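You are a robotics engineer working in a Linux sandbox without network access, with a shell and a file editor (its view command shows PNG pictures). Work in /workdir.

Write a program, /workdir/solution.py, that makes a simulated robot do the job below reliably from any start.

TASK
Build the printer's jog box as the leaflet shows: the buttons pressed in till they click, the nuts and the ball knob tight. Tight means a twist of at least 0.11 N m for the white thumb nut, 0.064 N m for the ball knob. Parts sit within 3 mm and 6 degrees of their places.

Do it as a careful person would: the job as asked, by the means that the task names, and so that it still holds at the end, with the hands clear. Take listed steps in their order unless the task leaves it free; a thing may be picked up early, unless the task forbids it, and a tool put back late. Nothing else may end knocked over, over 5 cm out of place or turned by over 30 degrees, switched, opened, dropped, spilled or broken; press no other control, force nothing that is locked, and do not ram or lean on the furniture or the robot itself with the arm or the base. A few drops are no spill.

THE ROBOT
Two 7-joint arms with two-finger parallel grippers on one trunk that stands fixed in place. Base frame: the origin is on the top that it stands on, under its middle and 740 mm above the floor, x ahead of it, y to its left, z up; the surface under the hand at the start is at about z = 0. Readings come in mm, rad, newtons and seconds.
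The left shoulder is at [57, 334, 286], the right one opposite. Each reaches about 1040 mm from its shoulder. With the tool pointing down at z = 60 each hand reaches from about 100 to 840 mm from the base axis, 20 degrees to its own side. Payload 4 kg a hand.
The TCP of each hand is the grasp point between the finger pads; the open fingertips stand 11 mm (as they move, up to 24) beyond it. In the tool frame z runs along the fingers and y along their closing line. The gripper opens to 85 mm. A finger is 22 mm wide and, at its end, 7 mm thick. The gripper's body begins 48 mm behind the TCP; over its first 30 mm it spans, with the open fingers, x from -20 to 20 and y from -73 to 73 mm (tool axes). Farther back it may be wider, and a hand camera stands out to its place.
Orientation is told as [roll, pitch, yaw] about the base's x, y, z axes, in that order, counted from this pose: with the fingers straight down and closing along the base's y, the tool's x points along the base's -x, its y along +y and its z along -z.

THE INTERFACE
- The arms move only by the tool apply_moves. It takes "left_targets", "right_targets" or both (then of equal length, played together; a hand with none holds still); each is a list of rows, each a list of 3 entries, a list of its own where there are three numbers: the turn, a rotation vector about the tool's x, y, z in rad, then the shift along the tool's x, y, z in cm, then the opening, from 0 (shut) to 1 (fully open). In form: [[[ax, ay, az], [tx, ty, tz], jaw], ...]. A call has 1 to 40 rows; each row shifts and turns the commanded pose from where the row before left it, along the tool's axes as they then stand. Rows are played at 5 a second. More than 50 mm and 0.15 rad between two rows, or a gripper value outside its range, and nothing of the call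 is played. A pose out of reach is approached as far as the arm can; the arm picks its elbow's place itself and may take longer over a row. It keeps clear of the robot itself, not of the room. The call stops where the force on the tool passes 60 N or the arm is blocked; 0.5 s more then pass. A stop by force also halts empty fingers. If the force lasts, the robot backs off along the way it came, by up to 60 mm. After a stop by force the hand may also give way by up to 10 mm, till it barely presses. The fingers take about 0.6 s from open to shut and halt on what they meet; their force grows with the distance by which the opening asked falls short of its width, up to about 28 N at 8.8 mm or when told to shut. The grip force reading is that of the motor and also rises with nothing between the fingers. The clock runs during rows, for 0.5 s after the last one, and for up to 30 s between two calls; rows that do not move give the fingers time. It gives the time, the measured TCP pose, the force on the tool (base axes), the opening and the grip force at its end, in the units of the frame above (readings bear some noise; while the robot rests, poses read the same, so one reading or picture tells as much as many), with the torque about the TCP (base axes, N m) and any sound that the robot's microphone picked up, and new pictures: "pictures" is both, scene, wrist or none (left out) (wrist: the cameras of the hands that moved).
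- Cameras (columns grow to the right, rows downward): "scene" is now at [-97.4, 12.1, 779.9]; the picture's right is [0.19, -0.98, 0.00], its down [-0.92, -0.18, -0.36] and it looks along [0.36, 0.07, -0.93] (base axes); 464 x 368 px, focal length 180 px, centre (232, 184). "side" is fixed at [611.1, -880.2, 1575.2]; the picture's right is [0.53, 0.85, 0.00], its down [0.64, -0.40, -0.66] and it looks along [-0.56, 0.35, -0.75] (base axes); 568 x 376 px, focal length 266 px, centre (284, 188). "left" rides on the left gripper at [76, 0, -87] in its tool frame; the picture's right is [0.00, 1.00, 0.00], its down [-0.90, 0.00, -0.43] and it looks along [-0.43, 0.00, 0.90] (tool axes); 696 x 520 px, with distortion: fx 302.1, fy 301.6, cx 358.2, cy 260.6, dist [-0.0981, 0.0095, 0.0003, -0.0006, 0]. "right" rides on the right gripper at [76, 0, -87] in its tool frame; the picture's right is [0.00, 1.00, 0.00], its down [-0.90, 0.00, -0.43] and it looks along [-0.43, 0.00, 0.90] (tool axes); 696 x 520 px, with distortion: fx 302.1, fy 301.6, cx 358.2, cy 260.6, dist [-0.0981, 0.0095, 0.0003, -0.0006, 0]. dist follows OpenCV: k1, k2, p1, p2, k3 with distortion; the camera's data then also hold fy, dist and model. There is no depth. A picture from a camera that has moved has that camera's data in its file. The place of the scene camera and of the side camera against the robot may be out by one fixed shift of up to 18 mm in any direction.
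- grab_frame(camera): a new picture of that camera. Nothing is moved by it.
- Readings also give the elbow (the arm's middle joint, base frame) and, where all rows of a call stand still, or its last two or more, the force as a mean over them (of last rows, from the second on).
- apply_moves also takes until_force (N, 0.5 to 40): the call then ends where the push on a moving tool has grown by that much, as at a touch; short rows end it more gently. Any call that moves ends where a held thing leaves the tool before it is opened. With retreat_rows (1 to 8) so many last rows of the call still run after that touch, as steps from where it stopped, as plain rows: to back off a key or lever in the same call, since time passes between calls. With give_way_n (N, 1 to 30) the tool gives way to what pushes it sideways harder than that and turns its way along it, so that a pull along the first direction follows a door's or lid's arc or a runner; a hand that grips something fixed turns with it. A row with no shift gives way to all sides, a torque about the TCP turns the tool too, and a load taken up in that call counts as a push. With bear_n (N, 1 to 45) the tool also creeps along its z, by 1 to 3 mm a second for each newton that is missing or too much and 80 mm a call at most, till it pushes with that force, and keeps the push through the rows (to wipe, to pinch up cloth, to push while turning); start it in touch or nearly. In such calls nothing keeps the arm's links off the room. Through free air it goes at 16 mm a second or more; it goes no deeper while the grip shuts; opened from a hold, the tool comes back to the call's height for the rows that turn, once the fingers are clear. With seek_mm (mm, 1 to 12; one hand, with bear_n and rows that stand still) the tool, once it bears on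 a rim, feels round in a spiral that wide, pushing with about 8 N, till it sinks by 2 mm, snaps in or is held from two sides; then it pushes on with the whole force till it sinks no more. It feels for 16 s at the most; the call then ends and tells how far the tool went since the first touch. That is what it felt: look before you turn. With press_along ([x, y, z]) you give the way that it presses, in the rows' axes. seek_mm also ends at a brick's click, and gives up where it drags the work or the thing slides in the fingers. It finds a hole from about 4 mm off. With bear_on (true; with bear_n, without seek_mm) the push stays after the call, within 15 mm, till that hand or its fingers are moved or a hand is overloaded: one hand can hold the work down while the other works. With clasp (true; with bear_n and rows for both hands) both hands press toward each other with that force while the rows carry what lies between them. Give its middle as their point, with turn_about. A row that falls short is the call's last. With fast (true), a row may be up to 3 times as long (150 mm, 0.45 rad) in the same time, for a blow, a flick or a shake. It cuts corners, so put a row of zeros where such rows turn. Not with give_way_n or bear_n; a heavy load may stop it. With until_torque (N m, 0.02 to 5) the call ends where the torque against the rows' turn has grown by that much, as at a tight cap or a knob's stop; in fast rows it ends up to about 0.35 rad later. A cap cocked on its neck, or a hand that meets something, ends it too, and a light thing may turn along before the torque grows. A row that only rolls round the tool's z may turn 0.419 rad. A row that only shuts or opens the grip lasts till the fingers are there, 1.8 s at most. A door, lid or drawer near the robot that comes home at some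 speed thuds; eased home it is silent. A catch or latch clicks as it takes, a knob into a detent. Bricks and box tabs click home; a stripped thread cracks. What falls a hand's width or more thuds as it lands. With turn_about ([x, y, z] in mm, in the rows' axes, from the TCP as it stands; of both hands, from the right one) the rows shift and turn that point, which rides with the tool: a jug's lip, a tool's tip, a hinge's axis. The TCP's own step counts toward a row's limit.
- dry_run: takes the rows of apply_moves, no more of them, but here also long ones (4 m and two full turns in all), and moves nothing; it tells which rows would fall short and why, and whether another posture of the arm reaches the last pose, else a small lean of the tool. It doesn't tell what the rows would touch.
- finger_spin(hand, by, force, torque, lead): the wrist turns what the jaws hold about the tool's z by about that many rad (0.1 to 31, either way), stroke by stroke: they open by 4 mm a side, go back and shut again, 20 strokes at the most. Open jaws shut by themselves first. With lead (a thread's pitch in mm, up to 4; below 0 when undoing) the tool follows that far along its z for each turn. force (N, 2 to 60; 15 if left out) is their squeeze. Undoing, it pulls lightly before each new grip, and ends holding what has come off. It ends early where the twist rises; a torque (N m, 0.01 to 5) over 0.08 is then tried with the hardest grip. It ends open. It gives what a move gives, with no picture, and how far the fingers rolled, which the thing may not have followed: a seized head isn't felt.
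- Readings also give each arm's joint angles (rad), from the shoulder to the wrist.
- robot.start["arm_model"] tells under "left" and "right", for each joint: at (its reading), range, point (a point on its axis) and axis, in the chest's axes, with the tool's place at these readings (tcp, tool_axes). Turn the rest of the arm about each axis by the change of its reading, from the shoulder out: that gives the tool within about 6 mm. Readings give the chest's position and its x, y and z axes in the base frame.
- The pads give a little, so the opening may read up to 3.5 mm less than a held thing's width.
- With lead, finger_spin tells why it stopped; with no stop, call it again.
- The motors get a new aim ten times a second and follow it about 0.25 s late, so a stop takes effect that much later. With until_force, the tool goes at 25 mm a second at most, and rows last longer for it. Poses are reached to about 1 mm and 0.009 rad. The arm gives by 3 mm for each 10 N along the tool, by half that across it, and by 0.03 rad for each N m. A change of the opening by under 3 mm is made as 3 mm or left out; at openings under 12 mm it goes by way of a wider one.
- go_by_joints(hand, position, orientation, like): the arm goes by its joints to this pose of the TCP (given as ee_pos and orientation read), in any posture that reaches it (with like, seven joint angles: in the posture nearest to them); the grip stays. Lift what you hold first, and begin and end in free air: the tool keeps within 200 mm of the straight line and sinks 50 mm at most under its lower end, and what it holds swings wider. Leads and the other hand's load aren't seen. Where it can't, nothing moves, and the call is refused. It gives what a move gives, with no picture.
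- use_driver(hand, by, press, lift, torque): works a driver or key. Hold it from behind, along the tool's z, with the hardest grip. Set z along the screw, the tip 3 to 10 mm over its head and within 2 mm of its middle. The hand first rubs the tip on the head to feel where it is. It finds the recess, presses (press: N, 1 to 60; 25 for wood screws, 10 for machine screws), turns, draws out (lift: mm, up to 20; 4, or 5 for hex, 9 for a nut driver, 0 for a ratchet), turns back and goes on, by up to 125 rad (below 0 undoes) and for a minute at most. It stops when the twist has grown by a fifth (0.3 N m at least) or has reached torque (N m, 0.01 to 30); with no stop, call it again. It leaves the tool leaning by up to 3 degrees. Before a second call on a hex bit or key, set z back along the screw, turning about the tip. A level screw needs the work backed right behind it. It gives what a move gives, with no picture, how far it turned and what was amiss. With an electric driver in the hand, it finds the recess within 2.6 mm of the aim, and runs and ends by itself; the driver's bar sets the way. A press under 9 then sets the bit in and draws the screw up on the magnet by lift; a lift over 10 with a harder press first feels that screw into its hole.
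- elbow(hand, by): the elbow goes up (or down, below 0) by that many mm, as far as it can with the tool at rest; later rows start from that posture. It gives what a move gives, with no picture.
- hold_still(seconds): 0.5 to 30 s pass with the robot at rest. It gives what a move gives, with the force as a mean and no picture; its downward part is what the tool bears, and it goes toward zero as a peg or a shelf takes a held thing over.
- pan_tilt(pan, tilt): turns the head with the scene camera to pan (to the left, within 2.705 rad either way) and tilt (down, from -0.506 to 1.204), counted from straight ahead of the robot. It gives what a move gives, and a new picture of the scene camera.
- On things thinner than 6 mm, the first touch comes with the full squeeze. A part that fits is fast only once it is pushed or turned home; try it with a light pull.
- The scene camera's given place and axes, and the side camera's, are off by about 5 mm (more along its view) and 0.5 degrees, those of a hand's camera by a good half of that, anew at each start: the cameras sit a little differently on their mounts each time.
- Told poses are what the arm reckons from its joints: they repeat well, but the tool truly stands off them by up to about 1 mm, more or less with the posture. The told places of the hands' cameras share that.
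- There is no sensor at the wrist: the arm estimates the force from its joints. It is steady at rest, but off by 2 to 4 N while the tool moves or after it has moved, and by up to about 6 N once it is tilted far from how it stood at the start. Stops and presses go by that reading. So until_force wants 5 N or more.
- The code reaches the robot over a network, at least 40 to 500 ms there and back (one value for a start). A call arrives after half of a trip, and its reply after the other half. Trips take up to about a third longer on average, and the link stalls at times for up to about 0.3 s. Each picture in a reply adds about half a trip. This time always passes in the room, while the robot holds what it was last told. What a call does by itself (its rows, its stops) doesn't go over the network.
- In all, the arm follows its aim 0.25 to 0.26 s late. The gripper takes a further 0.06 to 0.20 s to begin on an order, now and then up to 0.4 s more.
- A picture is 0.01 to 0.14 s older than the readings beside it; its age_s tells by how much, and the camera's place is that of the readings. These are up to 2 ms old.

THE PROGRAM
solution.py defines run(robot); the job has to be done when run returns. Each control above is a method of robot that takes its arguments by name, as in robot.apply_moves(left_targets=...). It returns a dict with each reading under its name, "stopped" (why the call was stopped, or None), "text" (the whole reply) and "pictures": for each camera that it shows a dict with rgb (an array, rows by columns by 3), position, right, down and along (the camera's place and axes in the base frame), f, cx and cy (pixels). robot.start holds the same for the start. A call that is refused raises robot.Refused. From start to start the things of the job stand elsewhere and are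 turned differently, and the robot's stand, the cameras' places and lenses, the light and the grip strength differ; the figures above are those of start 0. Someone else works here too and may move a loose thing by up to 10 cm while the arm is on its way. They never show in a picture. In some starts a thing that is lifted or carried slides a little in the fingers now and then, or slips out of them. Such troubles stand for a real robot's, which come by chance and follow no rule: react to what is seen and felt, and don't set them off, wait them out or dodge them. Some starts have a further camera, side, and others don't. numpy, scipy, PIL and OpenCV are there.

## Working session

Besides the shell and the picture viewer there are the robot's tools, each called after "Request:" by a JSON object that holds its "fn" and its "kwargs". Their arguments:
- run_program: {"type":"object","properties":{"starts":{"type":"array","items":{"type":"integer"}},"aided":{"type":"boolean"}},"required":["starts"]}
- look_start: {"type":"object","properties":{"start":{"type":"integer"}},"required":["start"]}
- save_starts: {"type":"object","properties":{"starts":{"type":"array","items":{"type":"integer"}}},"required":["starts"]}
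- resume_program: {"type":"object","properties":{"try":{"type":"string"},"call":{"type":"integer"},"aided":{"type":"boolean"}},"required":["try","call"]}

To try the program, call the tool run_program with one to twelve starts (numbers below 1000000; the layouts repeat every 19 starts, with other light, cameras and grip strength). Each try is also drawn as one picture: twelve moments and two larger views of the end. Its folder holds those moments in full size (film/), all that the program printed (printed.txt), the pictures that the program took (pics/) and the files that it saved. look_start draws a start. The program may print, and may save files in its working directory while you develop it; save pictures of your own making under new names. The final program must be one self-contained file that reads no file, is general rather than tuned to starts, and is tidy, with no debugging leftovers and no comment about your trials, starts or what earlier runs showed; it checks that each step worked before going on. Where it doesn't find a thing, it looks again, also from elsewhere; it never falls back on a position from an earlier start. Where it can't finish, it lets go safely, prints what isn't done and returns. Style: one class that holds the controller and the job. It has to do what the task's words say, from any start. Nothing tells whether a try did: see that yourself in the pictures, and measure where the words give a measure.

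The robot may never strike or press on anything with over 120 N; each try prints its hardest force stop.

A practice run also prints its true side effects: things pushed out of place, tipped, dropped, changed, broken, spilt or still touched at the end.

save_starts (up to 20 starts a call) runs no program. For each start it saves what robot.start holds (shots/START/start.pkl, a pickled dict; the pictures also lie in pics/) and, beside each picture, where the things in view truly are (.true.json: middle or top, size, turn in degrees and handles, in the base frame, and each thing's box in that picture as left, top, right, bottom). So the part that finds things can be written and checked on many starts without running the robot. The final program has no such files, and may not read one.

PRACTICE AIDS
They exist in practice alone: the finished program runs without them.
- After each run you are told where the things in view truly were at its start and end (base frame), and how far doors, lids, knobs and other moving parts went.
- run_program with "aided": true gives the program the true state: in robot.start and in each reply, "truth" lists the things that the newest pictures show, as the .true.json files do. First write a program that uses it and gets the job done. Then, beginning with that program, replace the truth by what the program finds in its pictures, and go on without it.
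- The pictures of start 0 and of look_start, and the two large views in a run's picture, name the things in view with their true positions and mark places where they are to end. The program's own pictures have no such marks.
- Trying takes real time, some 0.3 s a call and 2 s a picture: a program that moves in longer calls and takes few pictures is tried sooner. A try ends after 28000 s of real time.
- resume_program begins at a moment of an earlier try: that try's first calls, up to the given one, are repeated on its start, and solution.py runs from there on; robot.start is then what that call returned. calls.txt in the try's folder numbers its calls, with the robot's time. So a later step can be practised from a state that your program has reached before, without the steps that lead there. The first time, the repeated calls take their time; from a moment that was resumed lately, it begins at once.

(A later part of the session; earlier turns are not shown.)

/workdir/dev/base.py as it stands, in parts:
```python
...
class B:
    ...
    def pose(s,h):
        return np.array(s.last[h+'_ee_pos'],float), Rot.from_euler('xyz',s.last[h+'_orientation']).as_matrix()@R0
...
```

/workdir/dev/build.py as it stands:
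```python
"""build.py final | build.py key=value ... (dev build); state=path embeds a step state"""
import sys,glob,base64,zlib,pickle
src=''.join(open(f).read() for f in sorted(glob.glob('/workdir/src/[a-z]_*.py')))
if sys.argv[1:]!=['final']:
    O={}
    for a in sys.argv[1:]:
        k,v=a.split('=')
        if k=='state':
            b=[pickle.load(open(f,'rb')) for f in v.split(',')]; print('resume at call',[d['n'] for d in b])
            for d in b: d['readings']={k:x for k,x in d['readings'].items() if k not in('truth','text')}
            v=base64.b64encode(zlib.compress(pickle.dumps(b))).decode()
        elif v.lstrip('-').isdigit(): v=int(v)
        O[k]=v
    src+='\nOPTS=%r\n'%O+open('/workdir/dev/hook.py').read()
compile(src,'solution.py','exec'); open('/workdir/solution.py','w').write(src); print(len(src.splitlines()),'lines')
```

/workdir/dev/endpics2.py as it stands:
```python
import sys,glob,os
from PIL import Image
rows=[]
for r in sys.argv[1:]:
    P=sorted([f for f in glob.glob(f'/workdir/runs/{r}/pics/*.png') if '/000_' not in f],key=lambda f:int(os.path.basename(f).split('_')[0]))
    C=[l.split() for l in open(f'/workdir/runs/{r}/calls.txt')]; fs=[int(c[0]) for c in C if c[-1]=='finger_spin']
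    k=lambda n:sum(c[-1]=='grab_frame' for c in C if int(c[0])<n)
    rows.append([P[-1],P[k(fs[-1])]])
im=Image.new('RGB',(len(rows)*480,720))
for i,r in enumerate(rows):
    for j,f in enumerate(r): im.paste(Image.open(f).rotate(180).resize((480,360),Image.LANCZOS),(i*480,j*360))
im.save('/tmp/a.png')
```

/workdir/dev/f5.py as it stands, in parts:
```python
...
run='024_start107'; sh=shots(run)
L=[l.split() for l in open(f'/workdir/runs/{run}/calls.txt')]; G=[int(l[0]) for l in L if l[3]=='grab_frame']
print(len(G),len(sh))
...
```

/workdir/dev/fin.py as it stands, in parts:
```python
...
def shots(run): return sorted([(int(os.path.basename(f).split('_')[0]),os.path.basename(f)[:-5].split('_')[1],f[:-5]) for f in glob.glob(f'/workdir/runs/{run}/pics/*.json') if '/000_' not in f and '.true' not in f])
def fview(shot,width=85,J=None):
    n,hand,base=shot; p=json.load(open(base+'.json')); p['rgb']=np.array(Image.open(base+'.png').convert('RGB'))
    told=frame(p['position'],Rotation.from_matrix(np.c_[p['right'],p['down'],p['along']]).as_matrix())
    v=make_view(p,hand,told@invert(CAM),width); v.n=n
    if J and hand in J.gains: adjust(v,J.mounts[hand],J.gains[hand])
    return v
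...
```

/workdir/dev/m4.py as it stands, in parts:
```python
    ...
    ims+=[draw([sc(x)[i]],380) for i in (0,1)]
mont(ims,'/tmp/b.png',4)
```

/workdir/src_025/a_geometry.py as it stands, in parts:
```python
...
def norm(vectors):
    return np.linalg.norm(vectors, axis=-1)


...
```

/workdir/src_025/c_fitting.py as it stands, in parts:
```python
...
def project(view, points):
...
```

```bash
cd /workdir; python dev/build.py final; for s in 118 113 119; do echo == $s; sed -n '/DROPPED/,$p' runs/028_start$s/log.txt | grep -E "DROPPED|examined|reset|grasped|SETBACK|held|DRAG|SEARCH" | cut -c1-175; done
```

```text
1880 lines
== 118
  76  162.5  193 r DROPPED ball [497.5, 67.8, 22.0]
  83  173.5  204 r examined True ball [505.7, 73.5, 16.7] tilt 0 yaw -177.1 low 1.1 | TRUE d[0.7, -0.5, 0.7] tilt 48 yaw 90.0 z[-11.0, 44.0] like 0.50
  95  195.9  225 r reset ball from 1
 103  209.7  241 r grasped ball [505.7, 73.6, 16.7] tilt 1 yaw 0.2 low 0.9 | TRUE d[3.7, -0.4, -22.3] tilt 48 yaw 89.0 z[11.0, 66.0] w 33.2
 108  222.9  258 r reset to 81 True
 114  232.7  269 r examined True ball [447.4, -156.9, 25.7] tilt 0 yaw 123.4 low 10.1 | TRUE d[0.4, -0.9, 1.7] tilt 105 yaw 194.0 z[0.0, 49.0] like 0.59
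 126  254.9  294 r reset ball from 99
 138  275.8  319 r grasped ball [448.4, -157.0, 24.7] tilt 99 yaw 165.1 low 8.1 | TRUE d[1.4, -1.0, -22.3] tilt 105 yaw 196.0 z[22.0, 71.0] w 33.7
 143  286.3  335 r reset to 100 True
 149  294.1  346 r examined True ball [425.8, -176.9, 25.5] tilt 0 yaw -178.6 low 9.9 | TRUE d[0.8, 0.1, 1.5] tilt 105 yaw 181.0 z[0.0, 49.0] like 0.59
 161  312.7  372 r reset ball from 110
 169  330.9  392 r grasped ball [426.5, -177.5, 24.4] tilt 109 yaw 143.7 low 8.0 | TRUE d[-2.5, 1.5, -21.6] tilt 105 yaw 183.0 z[21.0, 70.0] w 33.7
 174  344.3  410 r reset to 14 True
 183  361.2  429 r examined True ball [449.2, -202.2, 24.7] tilt 0 yaw 86.7 low 9.1 | TRUE d[1.2, -1.2, 1.7] tilt 0 yaw 168.0 z[8.0, 39.0] like 0.56
 195  378.2  449 r grasped ball [449.0, -201.8, 24.7] tilt 0 yaw 86.6 low 9.1 | TRUE d[-0.0, -0.8, -22.3] tilt 0 yaw 168.0 z[31.0, 62.0] w 33.2
 196  378.2  450 r held ball [449.3, -202.1, 48.0] tilt 0 yaw 86.5 low 32.4 | TRUE d[0.3, -1.1, 2.0] tilt 0 yaw 168.0 z[31.0, 62.0] slid [-0.8, 0.54, -0.02] [0.0, -0.0, 0.0] l
== 113
  73  152.5  192 r DROPPED ball [450.6, 20.3, 22.0]
  80  165.3  205 r examined True ball [451.4, 11.1, 16.4] tilt 0 yaw 19.3 low 0.9 | TRUE d[-0.6, -0.9, 1.4] tilt 0 yaw 91.0 z[0.0, 31.0] like 0.57
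  92  188.2  226 r reset ball from 1
 101  201.6  243 r grasped ball [451.4, 11.0, 16.1] tilt 1 yaw -0.0 low 0.4 | TRUE d[2.4, -1.0, -21.9] tilt 1 yaw 90.0 z[22.0, 54.0] w 32.7
 106  214.5  261 r reset to 81 True
 112  223.6  271 r examined True ball [350.4, -131.6, 25.4] tilt 0 yaw 24.3 low 9.8 | TRUE d[-0.6, -0.6, 1.4] tilt 79 yaw 79.0 z[2.0, 47.0] like 0.59
 124  240.4  291 r reset ball from 1
 133  255.7  306 r grasped ball [350.5, -131.6, 25.8] tilt 1 yaw 114.9 low 10.2 | TRUE d[-2.5, 4.4, -20.2] tilt 79 yaw 77.0 z[23.0, 69.0] w 33.4
 138  269.9  325 r reset to 100 True
 144  279.0  338 r examined True ball [352.1, -123.4, 24.3] tilt 0 yaw -78.2 low 8.7 | TRUE d[0.1, -0.4, 1.3] tilt 0 yaw 221.0 z[8.0, 39.0] like 0.62
 156  298.9  363 r reset ball from 1
 167  316.6  385 r grasped ball [352.1, -123.4, 24.2] tilt 1 yaw -130.7 low 8.5 | TRUE d[-3.9, -4.4, -20.8] tilt 0 yaw 221.0 z[29.0, 60.0] w 33.4
 172  329.2  403 r reset to 101 True
 178  338.2  417 r examined True ball [359.6, -129.7, 24.9] tilt 0 yaw 172.9 low 9.4 | TRUE d[-0.4, -0.7, 0.9] tilt 105 yaw -65.0 z[-1.0, 49.0] like 0.62
 190  358.3  442 r reset ball from 103
 198  370.6  458 r grasped ball [360.0, -130.5, 24.3] tilt 104 yaw 112.0 low 7.7 | TRUE d[-2.0, 3.5, -20.7] tilt 105 yaw -66.0 z[20.0, 70.0] w 33.4
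 203  384.9  478 r reset to 0 True
 209  394.0  490 r examined True ball [352.6, -130.4, 24.1] tilt 0 yaw 56.2 low 8.5 | TRUE d[-0.4, -1.4, 1.1] tilt 0 yaw 97.0 z[8.0, 39.0] like 0.62
 217  405.6  505 r grasped ball [352.4, -130.3, 24.1] tilt 0 yaw 56.1 low 8.5 | TRUE d[-0.6, -0.3, -22.9] tilt 0 yaw 96.0 z[31.0, 62.0] w 33.4
 218  405.6  506 r held ball [352.2, -131.0, 47.4] tilt 0 yaw 55.8 low 31.8 | TRUE d[-0.8, -1.0, 0.4] tilt 0 yaw 96.0 z[31.0, 62.0] slid [-0.75, 0.24, -0.07] [-0.0, -0.0, -0.0
== 119
  77  163.8  198 r DROPPED ball [501.2, -169.2, 22.0]
  84  173.2  209 r examined True ball [501.4, -180.7, 15.7] tilt 0 yaw -24.0 low 0.1 | TRUE d[0.4, 0.3, 0.7] tilt 0 yaw 135.0 z[0.0, 31.0] like 0.57
  96  197.0  232 r reset ball from 1
 105  214.8  253 r grasped ball [501.0, -180.6, 15.6] tilt 1 yaw 0.0 low -0.0 | TRUE d[5.0, 0.4, -21.4] tilt 1 yaw 135.0 z[21.0, 52.0] w 33.6
 110  228.3  268 r reset to 80 True
 116  236.7  279 r examined True ball [451.2, -207.3, 25.2] tilt 0 yaw 153.7 low 9.6 | TRUE d[0.2, -0.3, 1.2] tilt 81 yaw 81.0 z[-1.0, 50.0] like 0.59
 128  259.4  305 r reset ball from 84
 136  274.1  321 r grasped ball [451.2, -208.4, 24.2] tilt 84 yaw -87.3 low 7.4 | TRUE d[1.2, 3.6, -20.8] tilt 81 yaw 81.0 z[20.0, 71.0] w 33.6
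 141  288.2  341 r reset to 0 True
 147  296.5  353 r examined True ball [448.7, -205.5, 24.0] tilt 0 yaw -5.1 low 8.4 | TRUE d[0.7, -0.5, 1.0] tilt 0 yaw 247.0 z[8.0, 39.0] like 0.51
 156  311.2  371 r grasped ball [448.7, -205.5, 24.0] tilt 0 yaw -5.4 low 8.4 | TRUE d[0.7, -0.5, -22.0] tilt 1 yaw 247.0 z[31.0, 62.0] w 33.6
 157  311.2  373 r held ball [448.5, -205.0, 46.9] tilt 0 yaw -5.1 low 31.3 | TRUE d[0.5, -0.0, 0.9] tilt 1 yaw 247.0 z[31.0, 62.0] slid [-0.55, 0.5, -0.05] [-0.0, 0.0, -0.0] 
```

```bash
cd /workdir; cp solution.py dev/final_029.py; diff solution.py dev/final_027.py; awk 'length>120' solution.py | wc -l; grep -n -i "truth\|pickle\|open(\|OPTS\|start [0-9]\|debug" solution.py; grep -c "^class " solution.py
```

```text
668c668
<     """The nearest views that show a place and what is round it; failing those, the ones that show most of it."""
---
>     """The nearest views that show a place and what is round it."""
670,671c670
<     sides = [(sample(view.clear, project(view, ring)) > 0.5).sum() for view in views]
<     showing = [view for view, count in zip(views, sides) if count == max(sides + [3])]
---
>     showing = [view for view in views if sample(view.clear, project(view, ring)).min() > 0.5]
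0
1
```

Request:
{"fn": "run_program", "kwargs": {"starts": [122,123,124,125]}}

```text
start 122: the program ran to its end; ended at 1619 s after 752 calls; force stops 0; side effects: none; picture: runs/029_start122/film.png
truly, at the start (base frame, mm): joystick unit middle [228.0, 260.0, 47.0], turned -88.0 degrees; battery block middle [117.0, 156.0, 9.0], turned -92.0 degrees; radio module middle [249.0, 363.0, 15.0], turned -32.0 degrees; button panel middle [407.0, 250.0, 33.0], turned -90.0 degrees; dust collar middle [467.0, -373.0, 13.0], turned 51.0 degrees; white thumb nut middle [455.0, -51.0, 15.0], turned -62.0 degrees; white thumb nut middle [482.0, 44.0, 15.0], turned 64.0 degrees; ball knob middle [393.0, -357.0, 23.0], turned -104.0 degrees; white push button middle [240.0, -252.0, 22.0], turned 78.0 degrees; green push button middle [344.0, -233.0, 22.0], turned -123.0 degrees; yellow push button middle [338.0, -165.0, 22.0], turned -167.0 degrees; black push button middle [128.0, -222.0, 14.0], turned 171.0 degrees; black push button middle [180.0, -222.0, 13.0], turned 90.0 degrees; stop button middle [316.0, -332.0, 28.0], turned -87.0 degrees; jog box leaflet middle [619.0, -39.0, 133.0], turned -88.0 degrees; jog box case middle [340.0, 0.0, 36.0], turned -90.0 degrees
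truly, at the end (base frame, mm): joystick unit middle [341.0, 59.0, 51.0], turned 178.0 degrees; radio module middle [340.0, -66.0, 19.0], turned -90.0 degrees; button panel middle [340.0, -1.0, 66.0], turned -90.0 degrees; dust collar middle [341.0, 59.0, 65.0], turned -146.0 degrees; white thumb nut middle [391.0, -98.0, 66.0], turned 148.0 degrees; white thumb nut middle [290.0, 95.0, 66.0], turned -96.0 degrees; ball knob middle [341.0, 59.0, 99.0], turned 168.0 degrees; white push button middle [306.0, -1.0, 55.0], turned 123.0 degrees; green push button middle [306.0, -42.0, 55.0], turned -90.0 degrees; yellow push button middle [306.0, -83.0, 55.0], turned -79.0 degrees; black push button middle [354.0, -83.0, 55.0], turned 170.0 degrees; black push button middle [354.0, -42.0, 55.0], turned -142.0 degrees; stop button middle [354.0, 1.0, 61.0], turned -72.0 degrees; yellow cloth middle [310.0, -631.0, 21.0], its own corners [[252.0, -695.0, 1.0], [227.0, -628.0, 1.0], [382.0, -640.0, 1.0], [358.0, -745.0, 2.0]], 24% lying open; purple filament reel middle [625.0, -712.0, 99.0], turned -40.0 degrees; printed cone middle [660.0, 580.0, 35.0], turned -90.0 degrees
joystick: the part slipped out of the fingers

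start 123: the program ran to its end; ended at 1692 s after 713 calls; force stops 0; side effects: none; picture: runs/029_start123/film.png
truly, at the start (base frame, mm): joystick unit middle [197.0, 279.0, 47.0], turned 62.0 degrees; battery block middle [253.0, 148.0, 17.0], turned 105.0 degrees; button panel middle [407.0, 250.0, 33.0], turned -90.0 degrees; dust collar middle [572.0, -335.0, 6.0], turned -152.0 degrees; white thumb nut middle [433.0, -51.0, 15.0], turned -175.0 degrees; white thumb nut middle [421.0, -145.0, 15.0], turned -83.0 degrees; ball knob middle [421.0, -311.0, 23.0], turned 16.0 degrees; white push button middle [206.0, -133.0, 22.0], turned -85.0 degrees; green push button middle [326.0, -229.0, 22.0], turned -4.0 degrees; yellow push button middle [149.0, -172.0, 14.0], turned -119.0 degrees; black push button middle [263.0, -399.0, 13.0], turned 163.0 degrees; stop button middle [228.0, -279.0, 28.0], turned -64.0 degrees; jog box leaflet middle [623.0, -4.0, 133.0], turned -88.0 degrees; jog box case middle [340.0, 0.0, 36.0], turned -90.0 degrees; jog box parts board middle [340.0, 0.0, 10.0], turned -90.0 degrees
truly, at the end (base frame, mm): joystick unit middle [340.0, 59.0, 51.0], turned 88.0 degrees; battery block middle [340.0, -8.0, 21.0], turned 90.0 degrees; button panel middle [340.0, 0.0, 66.0], turned -90.0 degrees; white thumb nut middle [391.0, -96.0, 66.0], turned 34.0 degrees; white push button middle [306.0, 0.0, 55.0], turned -53.0 degrees; green push button middle [306.0, -41.0, 55.0], turned 56.0 degrees; yellow push button middle [306.0, -82.0, 55.0], turned -40.0 degrees; black push button middle [354.0, -82.0, 55.0], turned 69.0 degrees; black push button middle [354.0, -41.0, 55.0], turned 154.0 degrees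; stop button middle [354.0, 2.0, 61.0], turned -74.0 degrees; yellow cloth middle [310.0, -631.0, 21.0], its own corners [[252.0, -695.0, 1.0], [227.0, -628.0, 1.0], [382.0, -640.0, 1.0], [358.0, -745.0, 2.0]], 24% lying open; purple filament reel middle [625.0, -712.0, 99.0], turned -40.0 degrees; printed cone middle [660.0, 580.0, 35.0], turned -90.0 degrees; yellow filament reel middle [630.0, -720.0, 33.0], turned -90.0 degrees; trial print middle [680.0, 500.0, 45.0], turned -76.0 degrees; teal filament reel middle [630.0, 745.0, 33.0], turned -70.0 degrees

start 124: the program ran to its end; ended at 1893 s after 859 calls; force stops 0; side effects: none; picture: runs/029_start124/film.png
truly, at the start (base frame, mm): joystick unit middle [119.0, 231.0, 39.0], turned -7.0 degrees; battery block middle [270.0, 305.0, 17.0], turned -141.0 degrees; radio module middle [232.0, 418.0, 15.0], turned 27.0 degrees; button panel middle [407.0, 350.0, 33.0], turned -90.0 degrees; dust collar middle [479.0, -148.0, 14.0], turned -160.0 degrees; white thumb nut middle [380.0, -79.0, 15.0], turned -164.0 degrees; white thumb nut middle [463.0, 31.0, 15.0], turned -12.0 degrees; ball knob middle [398.0, -209.0, 23.0], turned -22.0 degrees; white push button middle [197.0, -304.0, 14.0], turned -128.0 degrees; green push button middle [113.0, -174.0, 14.0], turned 138.0 degrees; yellow push button middle [274.0, -222.0, 22.0], turned 152.0 degrees; black push button middle [302.0, -295.0, 13.0], turned 156.0 degrees; black push button middle [95.0, -61.0, 14.0], turned -98.0 degrees; stop button middle [132.0, -258.0, 20.0], turned 172.0 degrees; trial print middle [680.0, 600.0, 45.0], turned -76.0 degrees; jog box case middle [340.0, 100.0, 36.0], turned -90.0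 degrees
truly, at the end (base frame, mm): joystick unit middle [339.0, 161.0, 51.0], turned -2.0 degrees; battery block middle [338.0, 94.0, 21.0], turned -92.0 degrees; radio module middle [337.0, 37.0, 19.0], turned 89.0 degrees; button panel middle [338.0, 101.0, 66.0], turned -91.0 degrees; dust collar middle [339.0, 161.0, 65.0], turned -142.0 degrees; white thumb nut middle [289.0, 198.0, 66.0], turned 80.0 degrees; white thumb nut middle [388.0, 5.0, 66.0], turned -171.0 degrees; ball knob middle [339.0, 161.0, 99.0], turned -77.0 degrees; white push button middle [304.0, 102.0, 55.0], turned -93.0 degrees; green push button middle [304.0, 61.0, 55.0], turned 100.0 degrees; yellow push button middle [303.0, 20.0, 55.0], turned 178.0 degrees; black push button middle [351.0, 19.0, 55.0], turned -96.0 degrees; black push button middle [352.0, 60.0, 55.0], turned -58.0 degrees; stop button middle [352.0, 103.0, 61.0], turned -101.0 degrees; yellow cloth middle [309.0, -531.0, 21.0], its own corners [[252.0, -595.0, 1.0], [227.0, -528.0, 1.0], [382.0, -540.0, 1.0], [358.0, -645.0, 2.0]], 24% lying open; purple filament reel middle [625.0, -612.0, 99.0], turned -40.0 degrees
radio: the part is no longer there
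battery: the part slipped out of the fingers
black button: the part is no longer there

start 125: the program ran to its end; ended at 2086 s after 912 calls; force stops 0; side effects: none; picture: runs/029_start125/film.png
truly, at the start (base frame, mm): joystick unit middle [130.0, 193.0, 39.0], turned -7.0 degrees; battery block middle [284.0, 310.0, 17.0], turned -146.0 degrees; radio module middle [143.0, 294.0, 7.0], turned -102.0 degrees; button panel middle [407.0, 250.0, 33.0], turned -90.0 degrees; dust collar middle [405.0, -373.0, 13.0], turned 1.0 degrees; white thumb nut middle [448.0, -4.0, 15.0], turned -84.0 degrees; white thumb nut middle [445.0, -78.0, 15.0], turned -153.0 degrees; ball knob middle [563.0, -246.0, 15.0], turned 117.0 degrees; white push button middle [183.0, -307.0, 14.0], turned 64.0 degrees; green push button middle [320.0, -344.0, 22.0], turned -88.0 degrees; yellow push button middle [168.0, -176.0, 13.0], turned 91.0 degrees; black push button middle [271.0, -337.0, 22.0], turned 10.0 degrees; black push button middle [339.0, -164.0, 22.0], turned -9.0 degrees; stop button middle [330.0, -416.0, 20.0], turned 21.0 degrees; jog box leaflet middle [622.0, 32.0, 133.0], turned -92.0 degrees; jog box case middle [340.0, 0.0, 36.0], turned -90.0 degrees
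truly, at the end (base frame, mm): joystick unit middle [342.0, -1.0, 51.0], turned 0.0 degrees; radio module middle [345.0, -126.0, 19.0], turned -88.0 degrees; button panel middle [343.0, -61.0, 66.0], turned -89.0 degrees; dust collar middle [341.0, -1.0, 65.0], turned 91.0 degrees; white thumb nut middle [397.0, -156.0, 66.0], turned 33.0 degrees; ball knob middle [342.0, -1.0, 99.0], turned 3.0 degrees; white push button middle [309.0, -62.0, 55.0], turned 79.0 degrees; green push button middle [310.0, -103.0, 55.0], turned -15.0 degrees; yellow push button middle [311.0, -144.0, 55.0], turned -109.0 degrees; black push button middle [359.0, -143.0, 55.0], turned 117.0 degrees; black push button middle [358.0, -102.0, 55.0], turned -94.0 degrees; stop button middle [357.0, -59.0, 61.0], turned 70.0 degrees; yellow cloth middle [310.0, -631.0, 21.0], its own corners [[252.0, -695.0, 1.0], [227.0, -628.0, 1.0], [382.0, -640.0, 1.0], [358.0, -745.0, 2.0]], 24% lying open; purple filament reel middle [625.0, -712.0, 99.0], turned -40.0 degrees; yellow filament reel middle [630.0, -720.0, 33.0], turned -90.0 degrees; printed cone middle [660.0, 580.0, 35.0], turned -90.0 degrees
joystick: the part slipped out of the fingers
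joystick: the arm fell short
joystick: the arm fell short
```

```bash
cd /workdir; rm -f /tmp/a.png /tmp/b.png; python dev/endpics2.py 029_start122 029_start123 029_start124 029_start125; cd dev; cat > f20.py <<'E'
from fin import *
run='029_start125'; C=[l.split() for l in open(f'/workdir/runs/{run}/calls.txt')]; G=[c for c in C if c[-1]=='grab_frame']; ims=[]
for sh,c in list(zip(shots(run),G))[16:90]:
    v=fview(sh); P=np.array([[340+x,y,54.] for x,y in((65,110),(65,-110),(-65,-110),(-65,110))]); p=project(v,np.array([[340,0,30.]]))[0]
    if not(60<p[0]<640 and 20<p[1]<480) or norm(v.pose[:3,3]-(340,0,0))>380: continue
    im=v.rgb.copy(); L=np.concatenate([np.linspace(P[i],P[(i+1)%4],10) for i in range(4)]); cv2.polylines(im,[project(v,L).astype(np.int32)],True,(255,0,255),2)
    im=cv2.resize(im[::-1,::-1],(320,240),interpolation=cv2.INTER_AREA); cv2.putText(im,'%s %ss %s'%(c[0],c[1],sh[1][0]),(4,232),0,0.55,(255,255,0),2); ims.append(im)
ims=ims[:36]
while len(ims)%6: ims.append(0*ims[0])
Image.fromarray(np.concatenate([np.concatenate(ims[i:i+6],1) for i in range(0,len(ims),6)])).save('/tmp/b.png')
E
timeout 40 python f20.py
```

```text
(no output)
```

View /tmp/a.png

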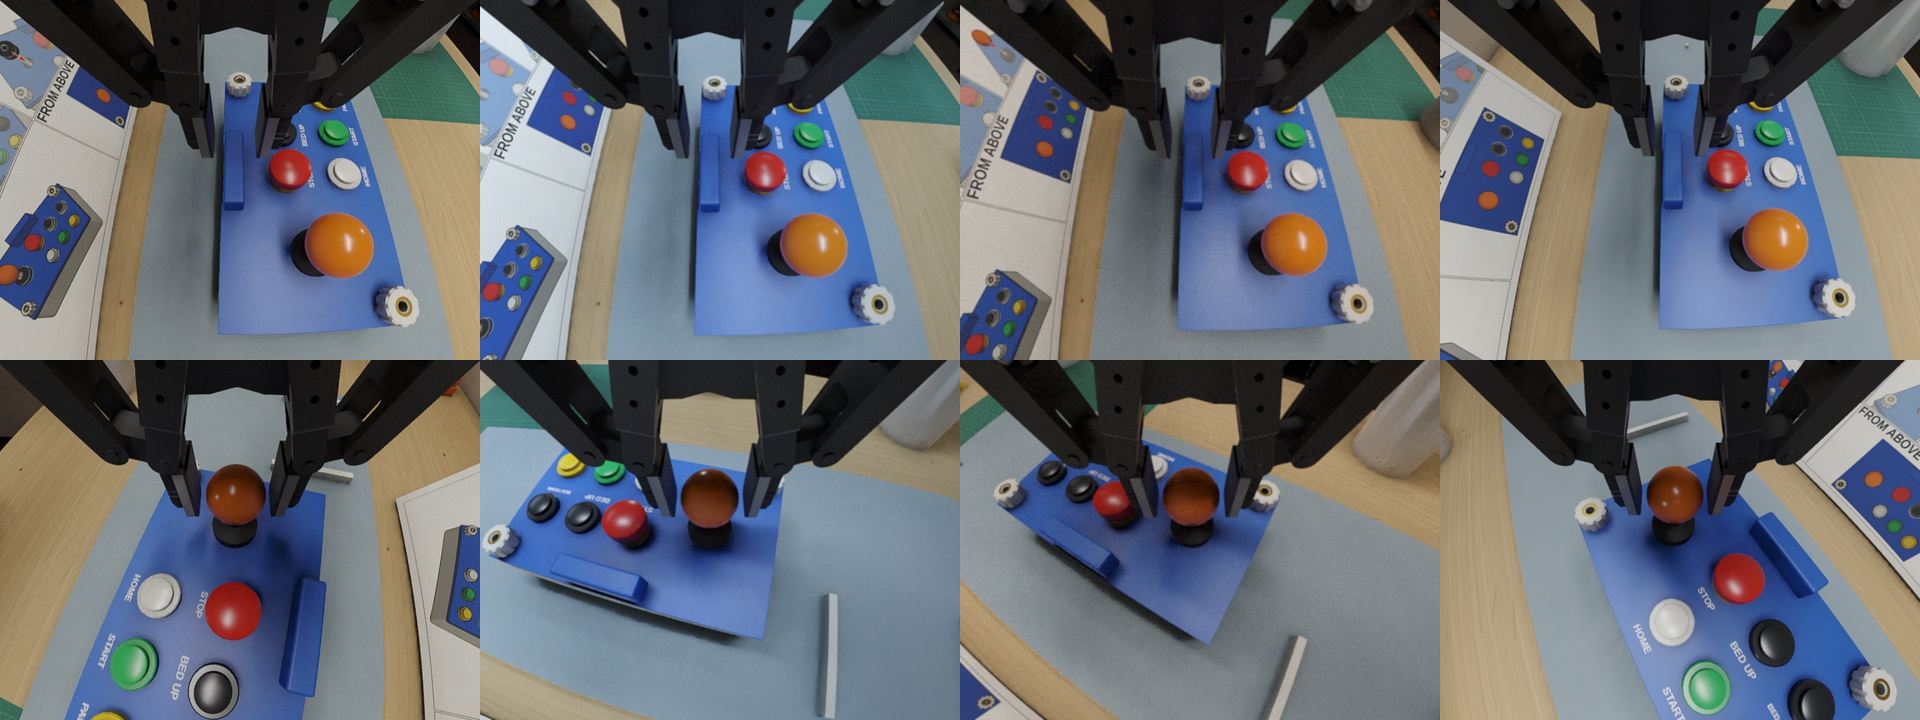

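View /tmp/b.png

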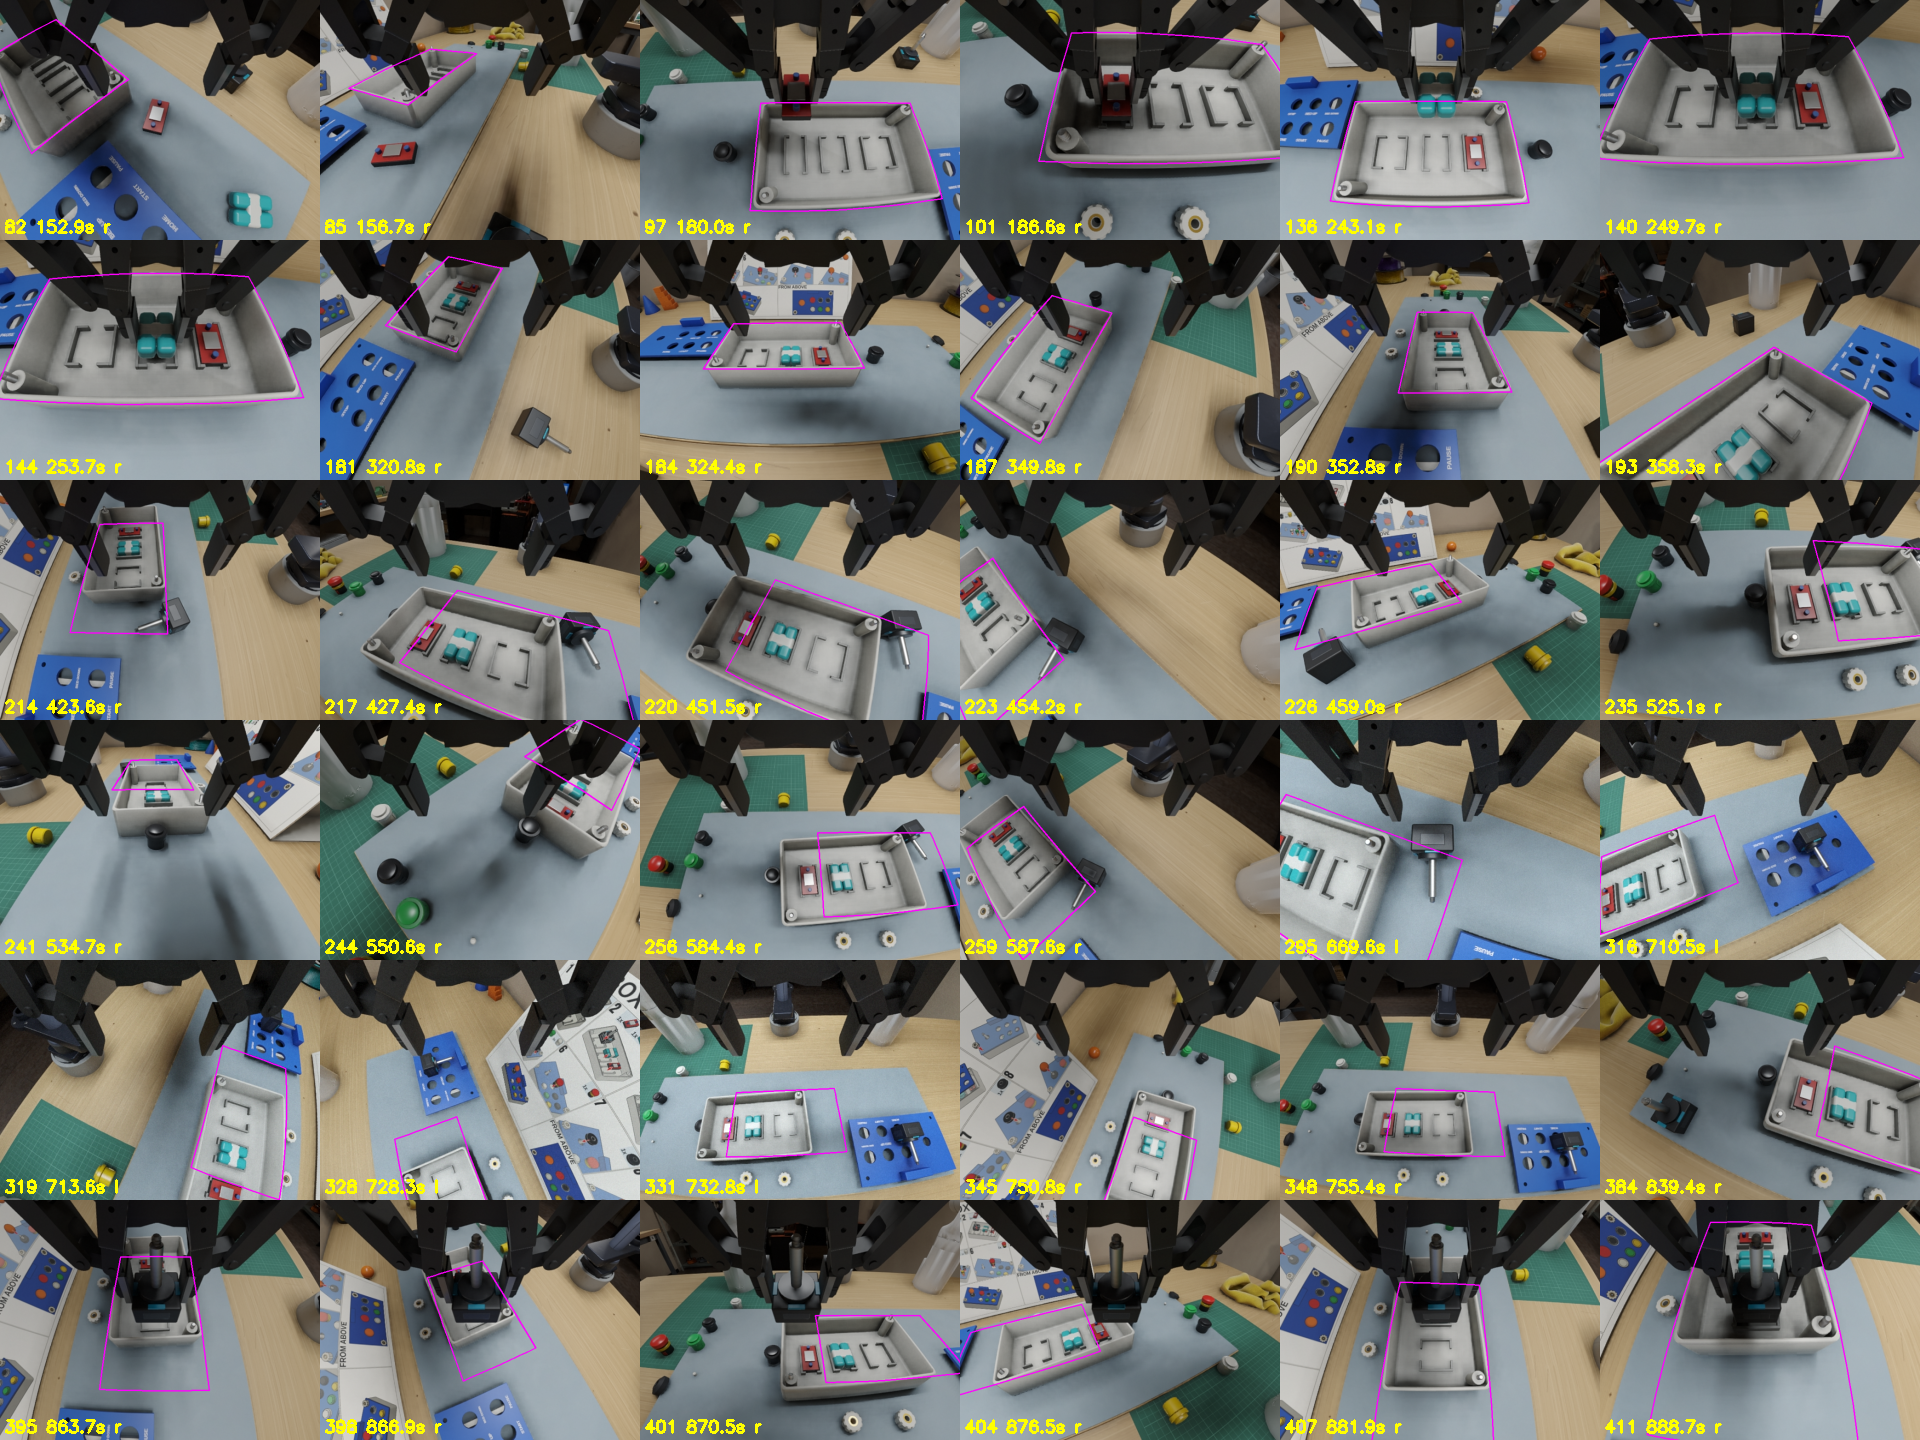

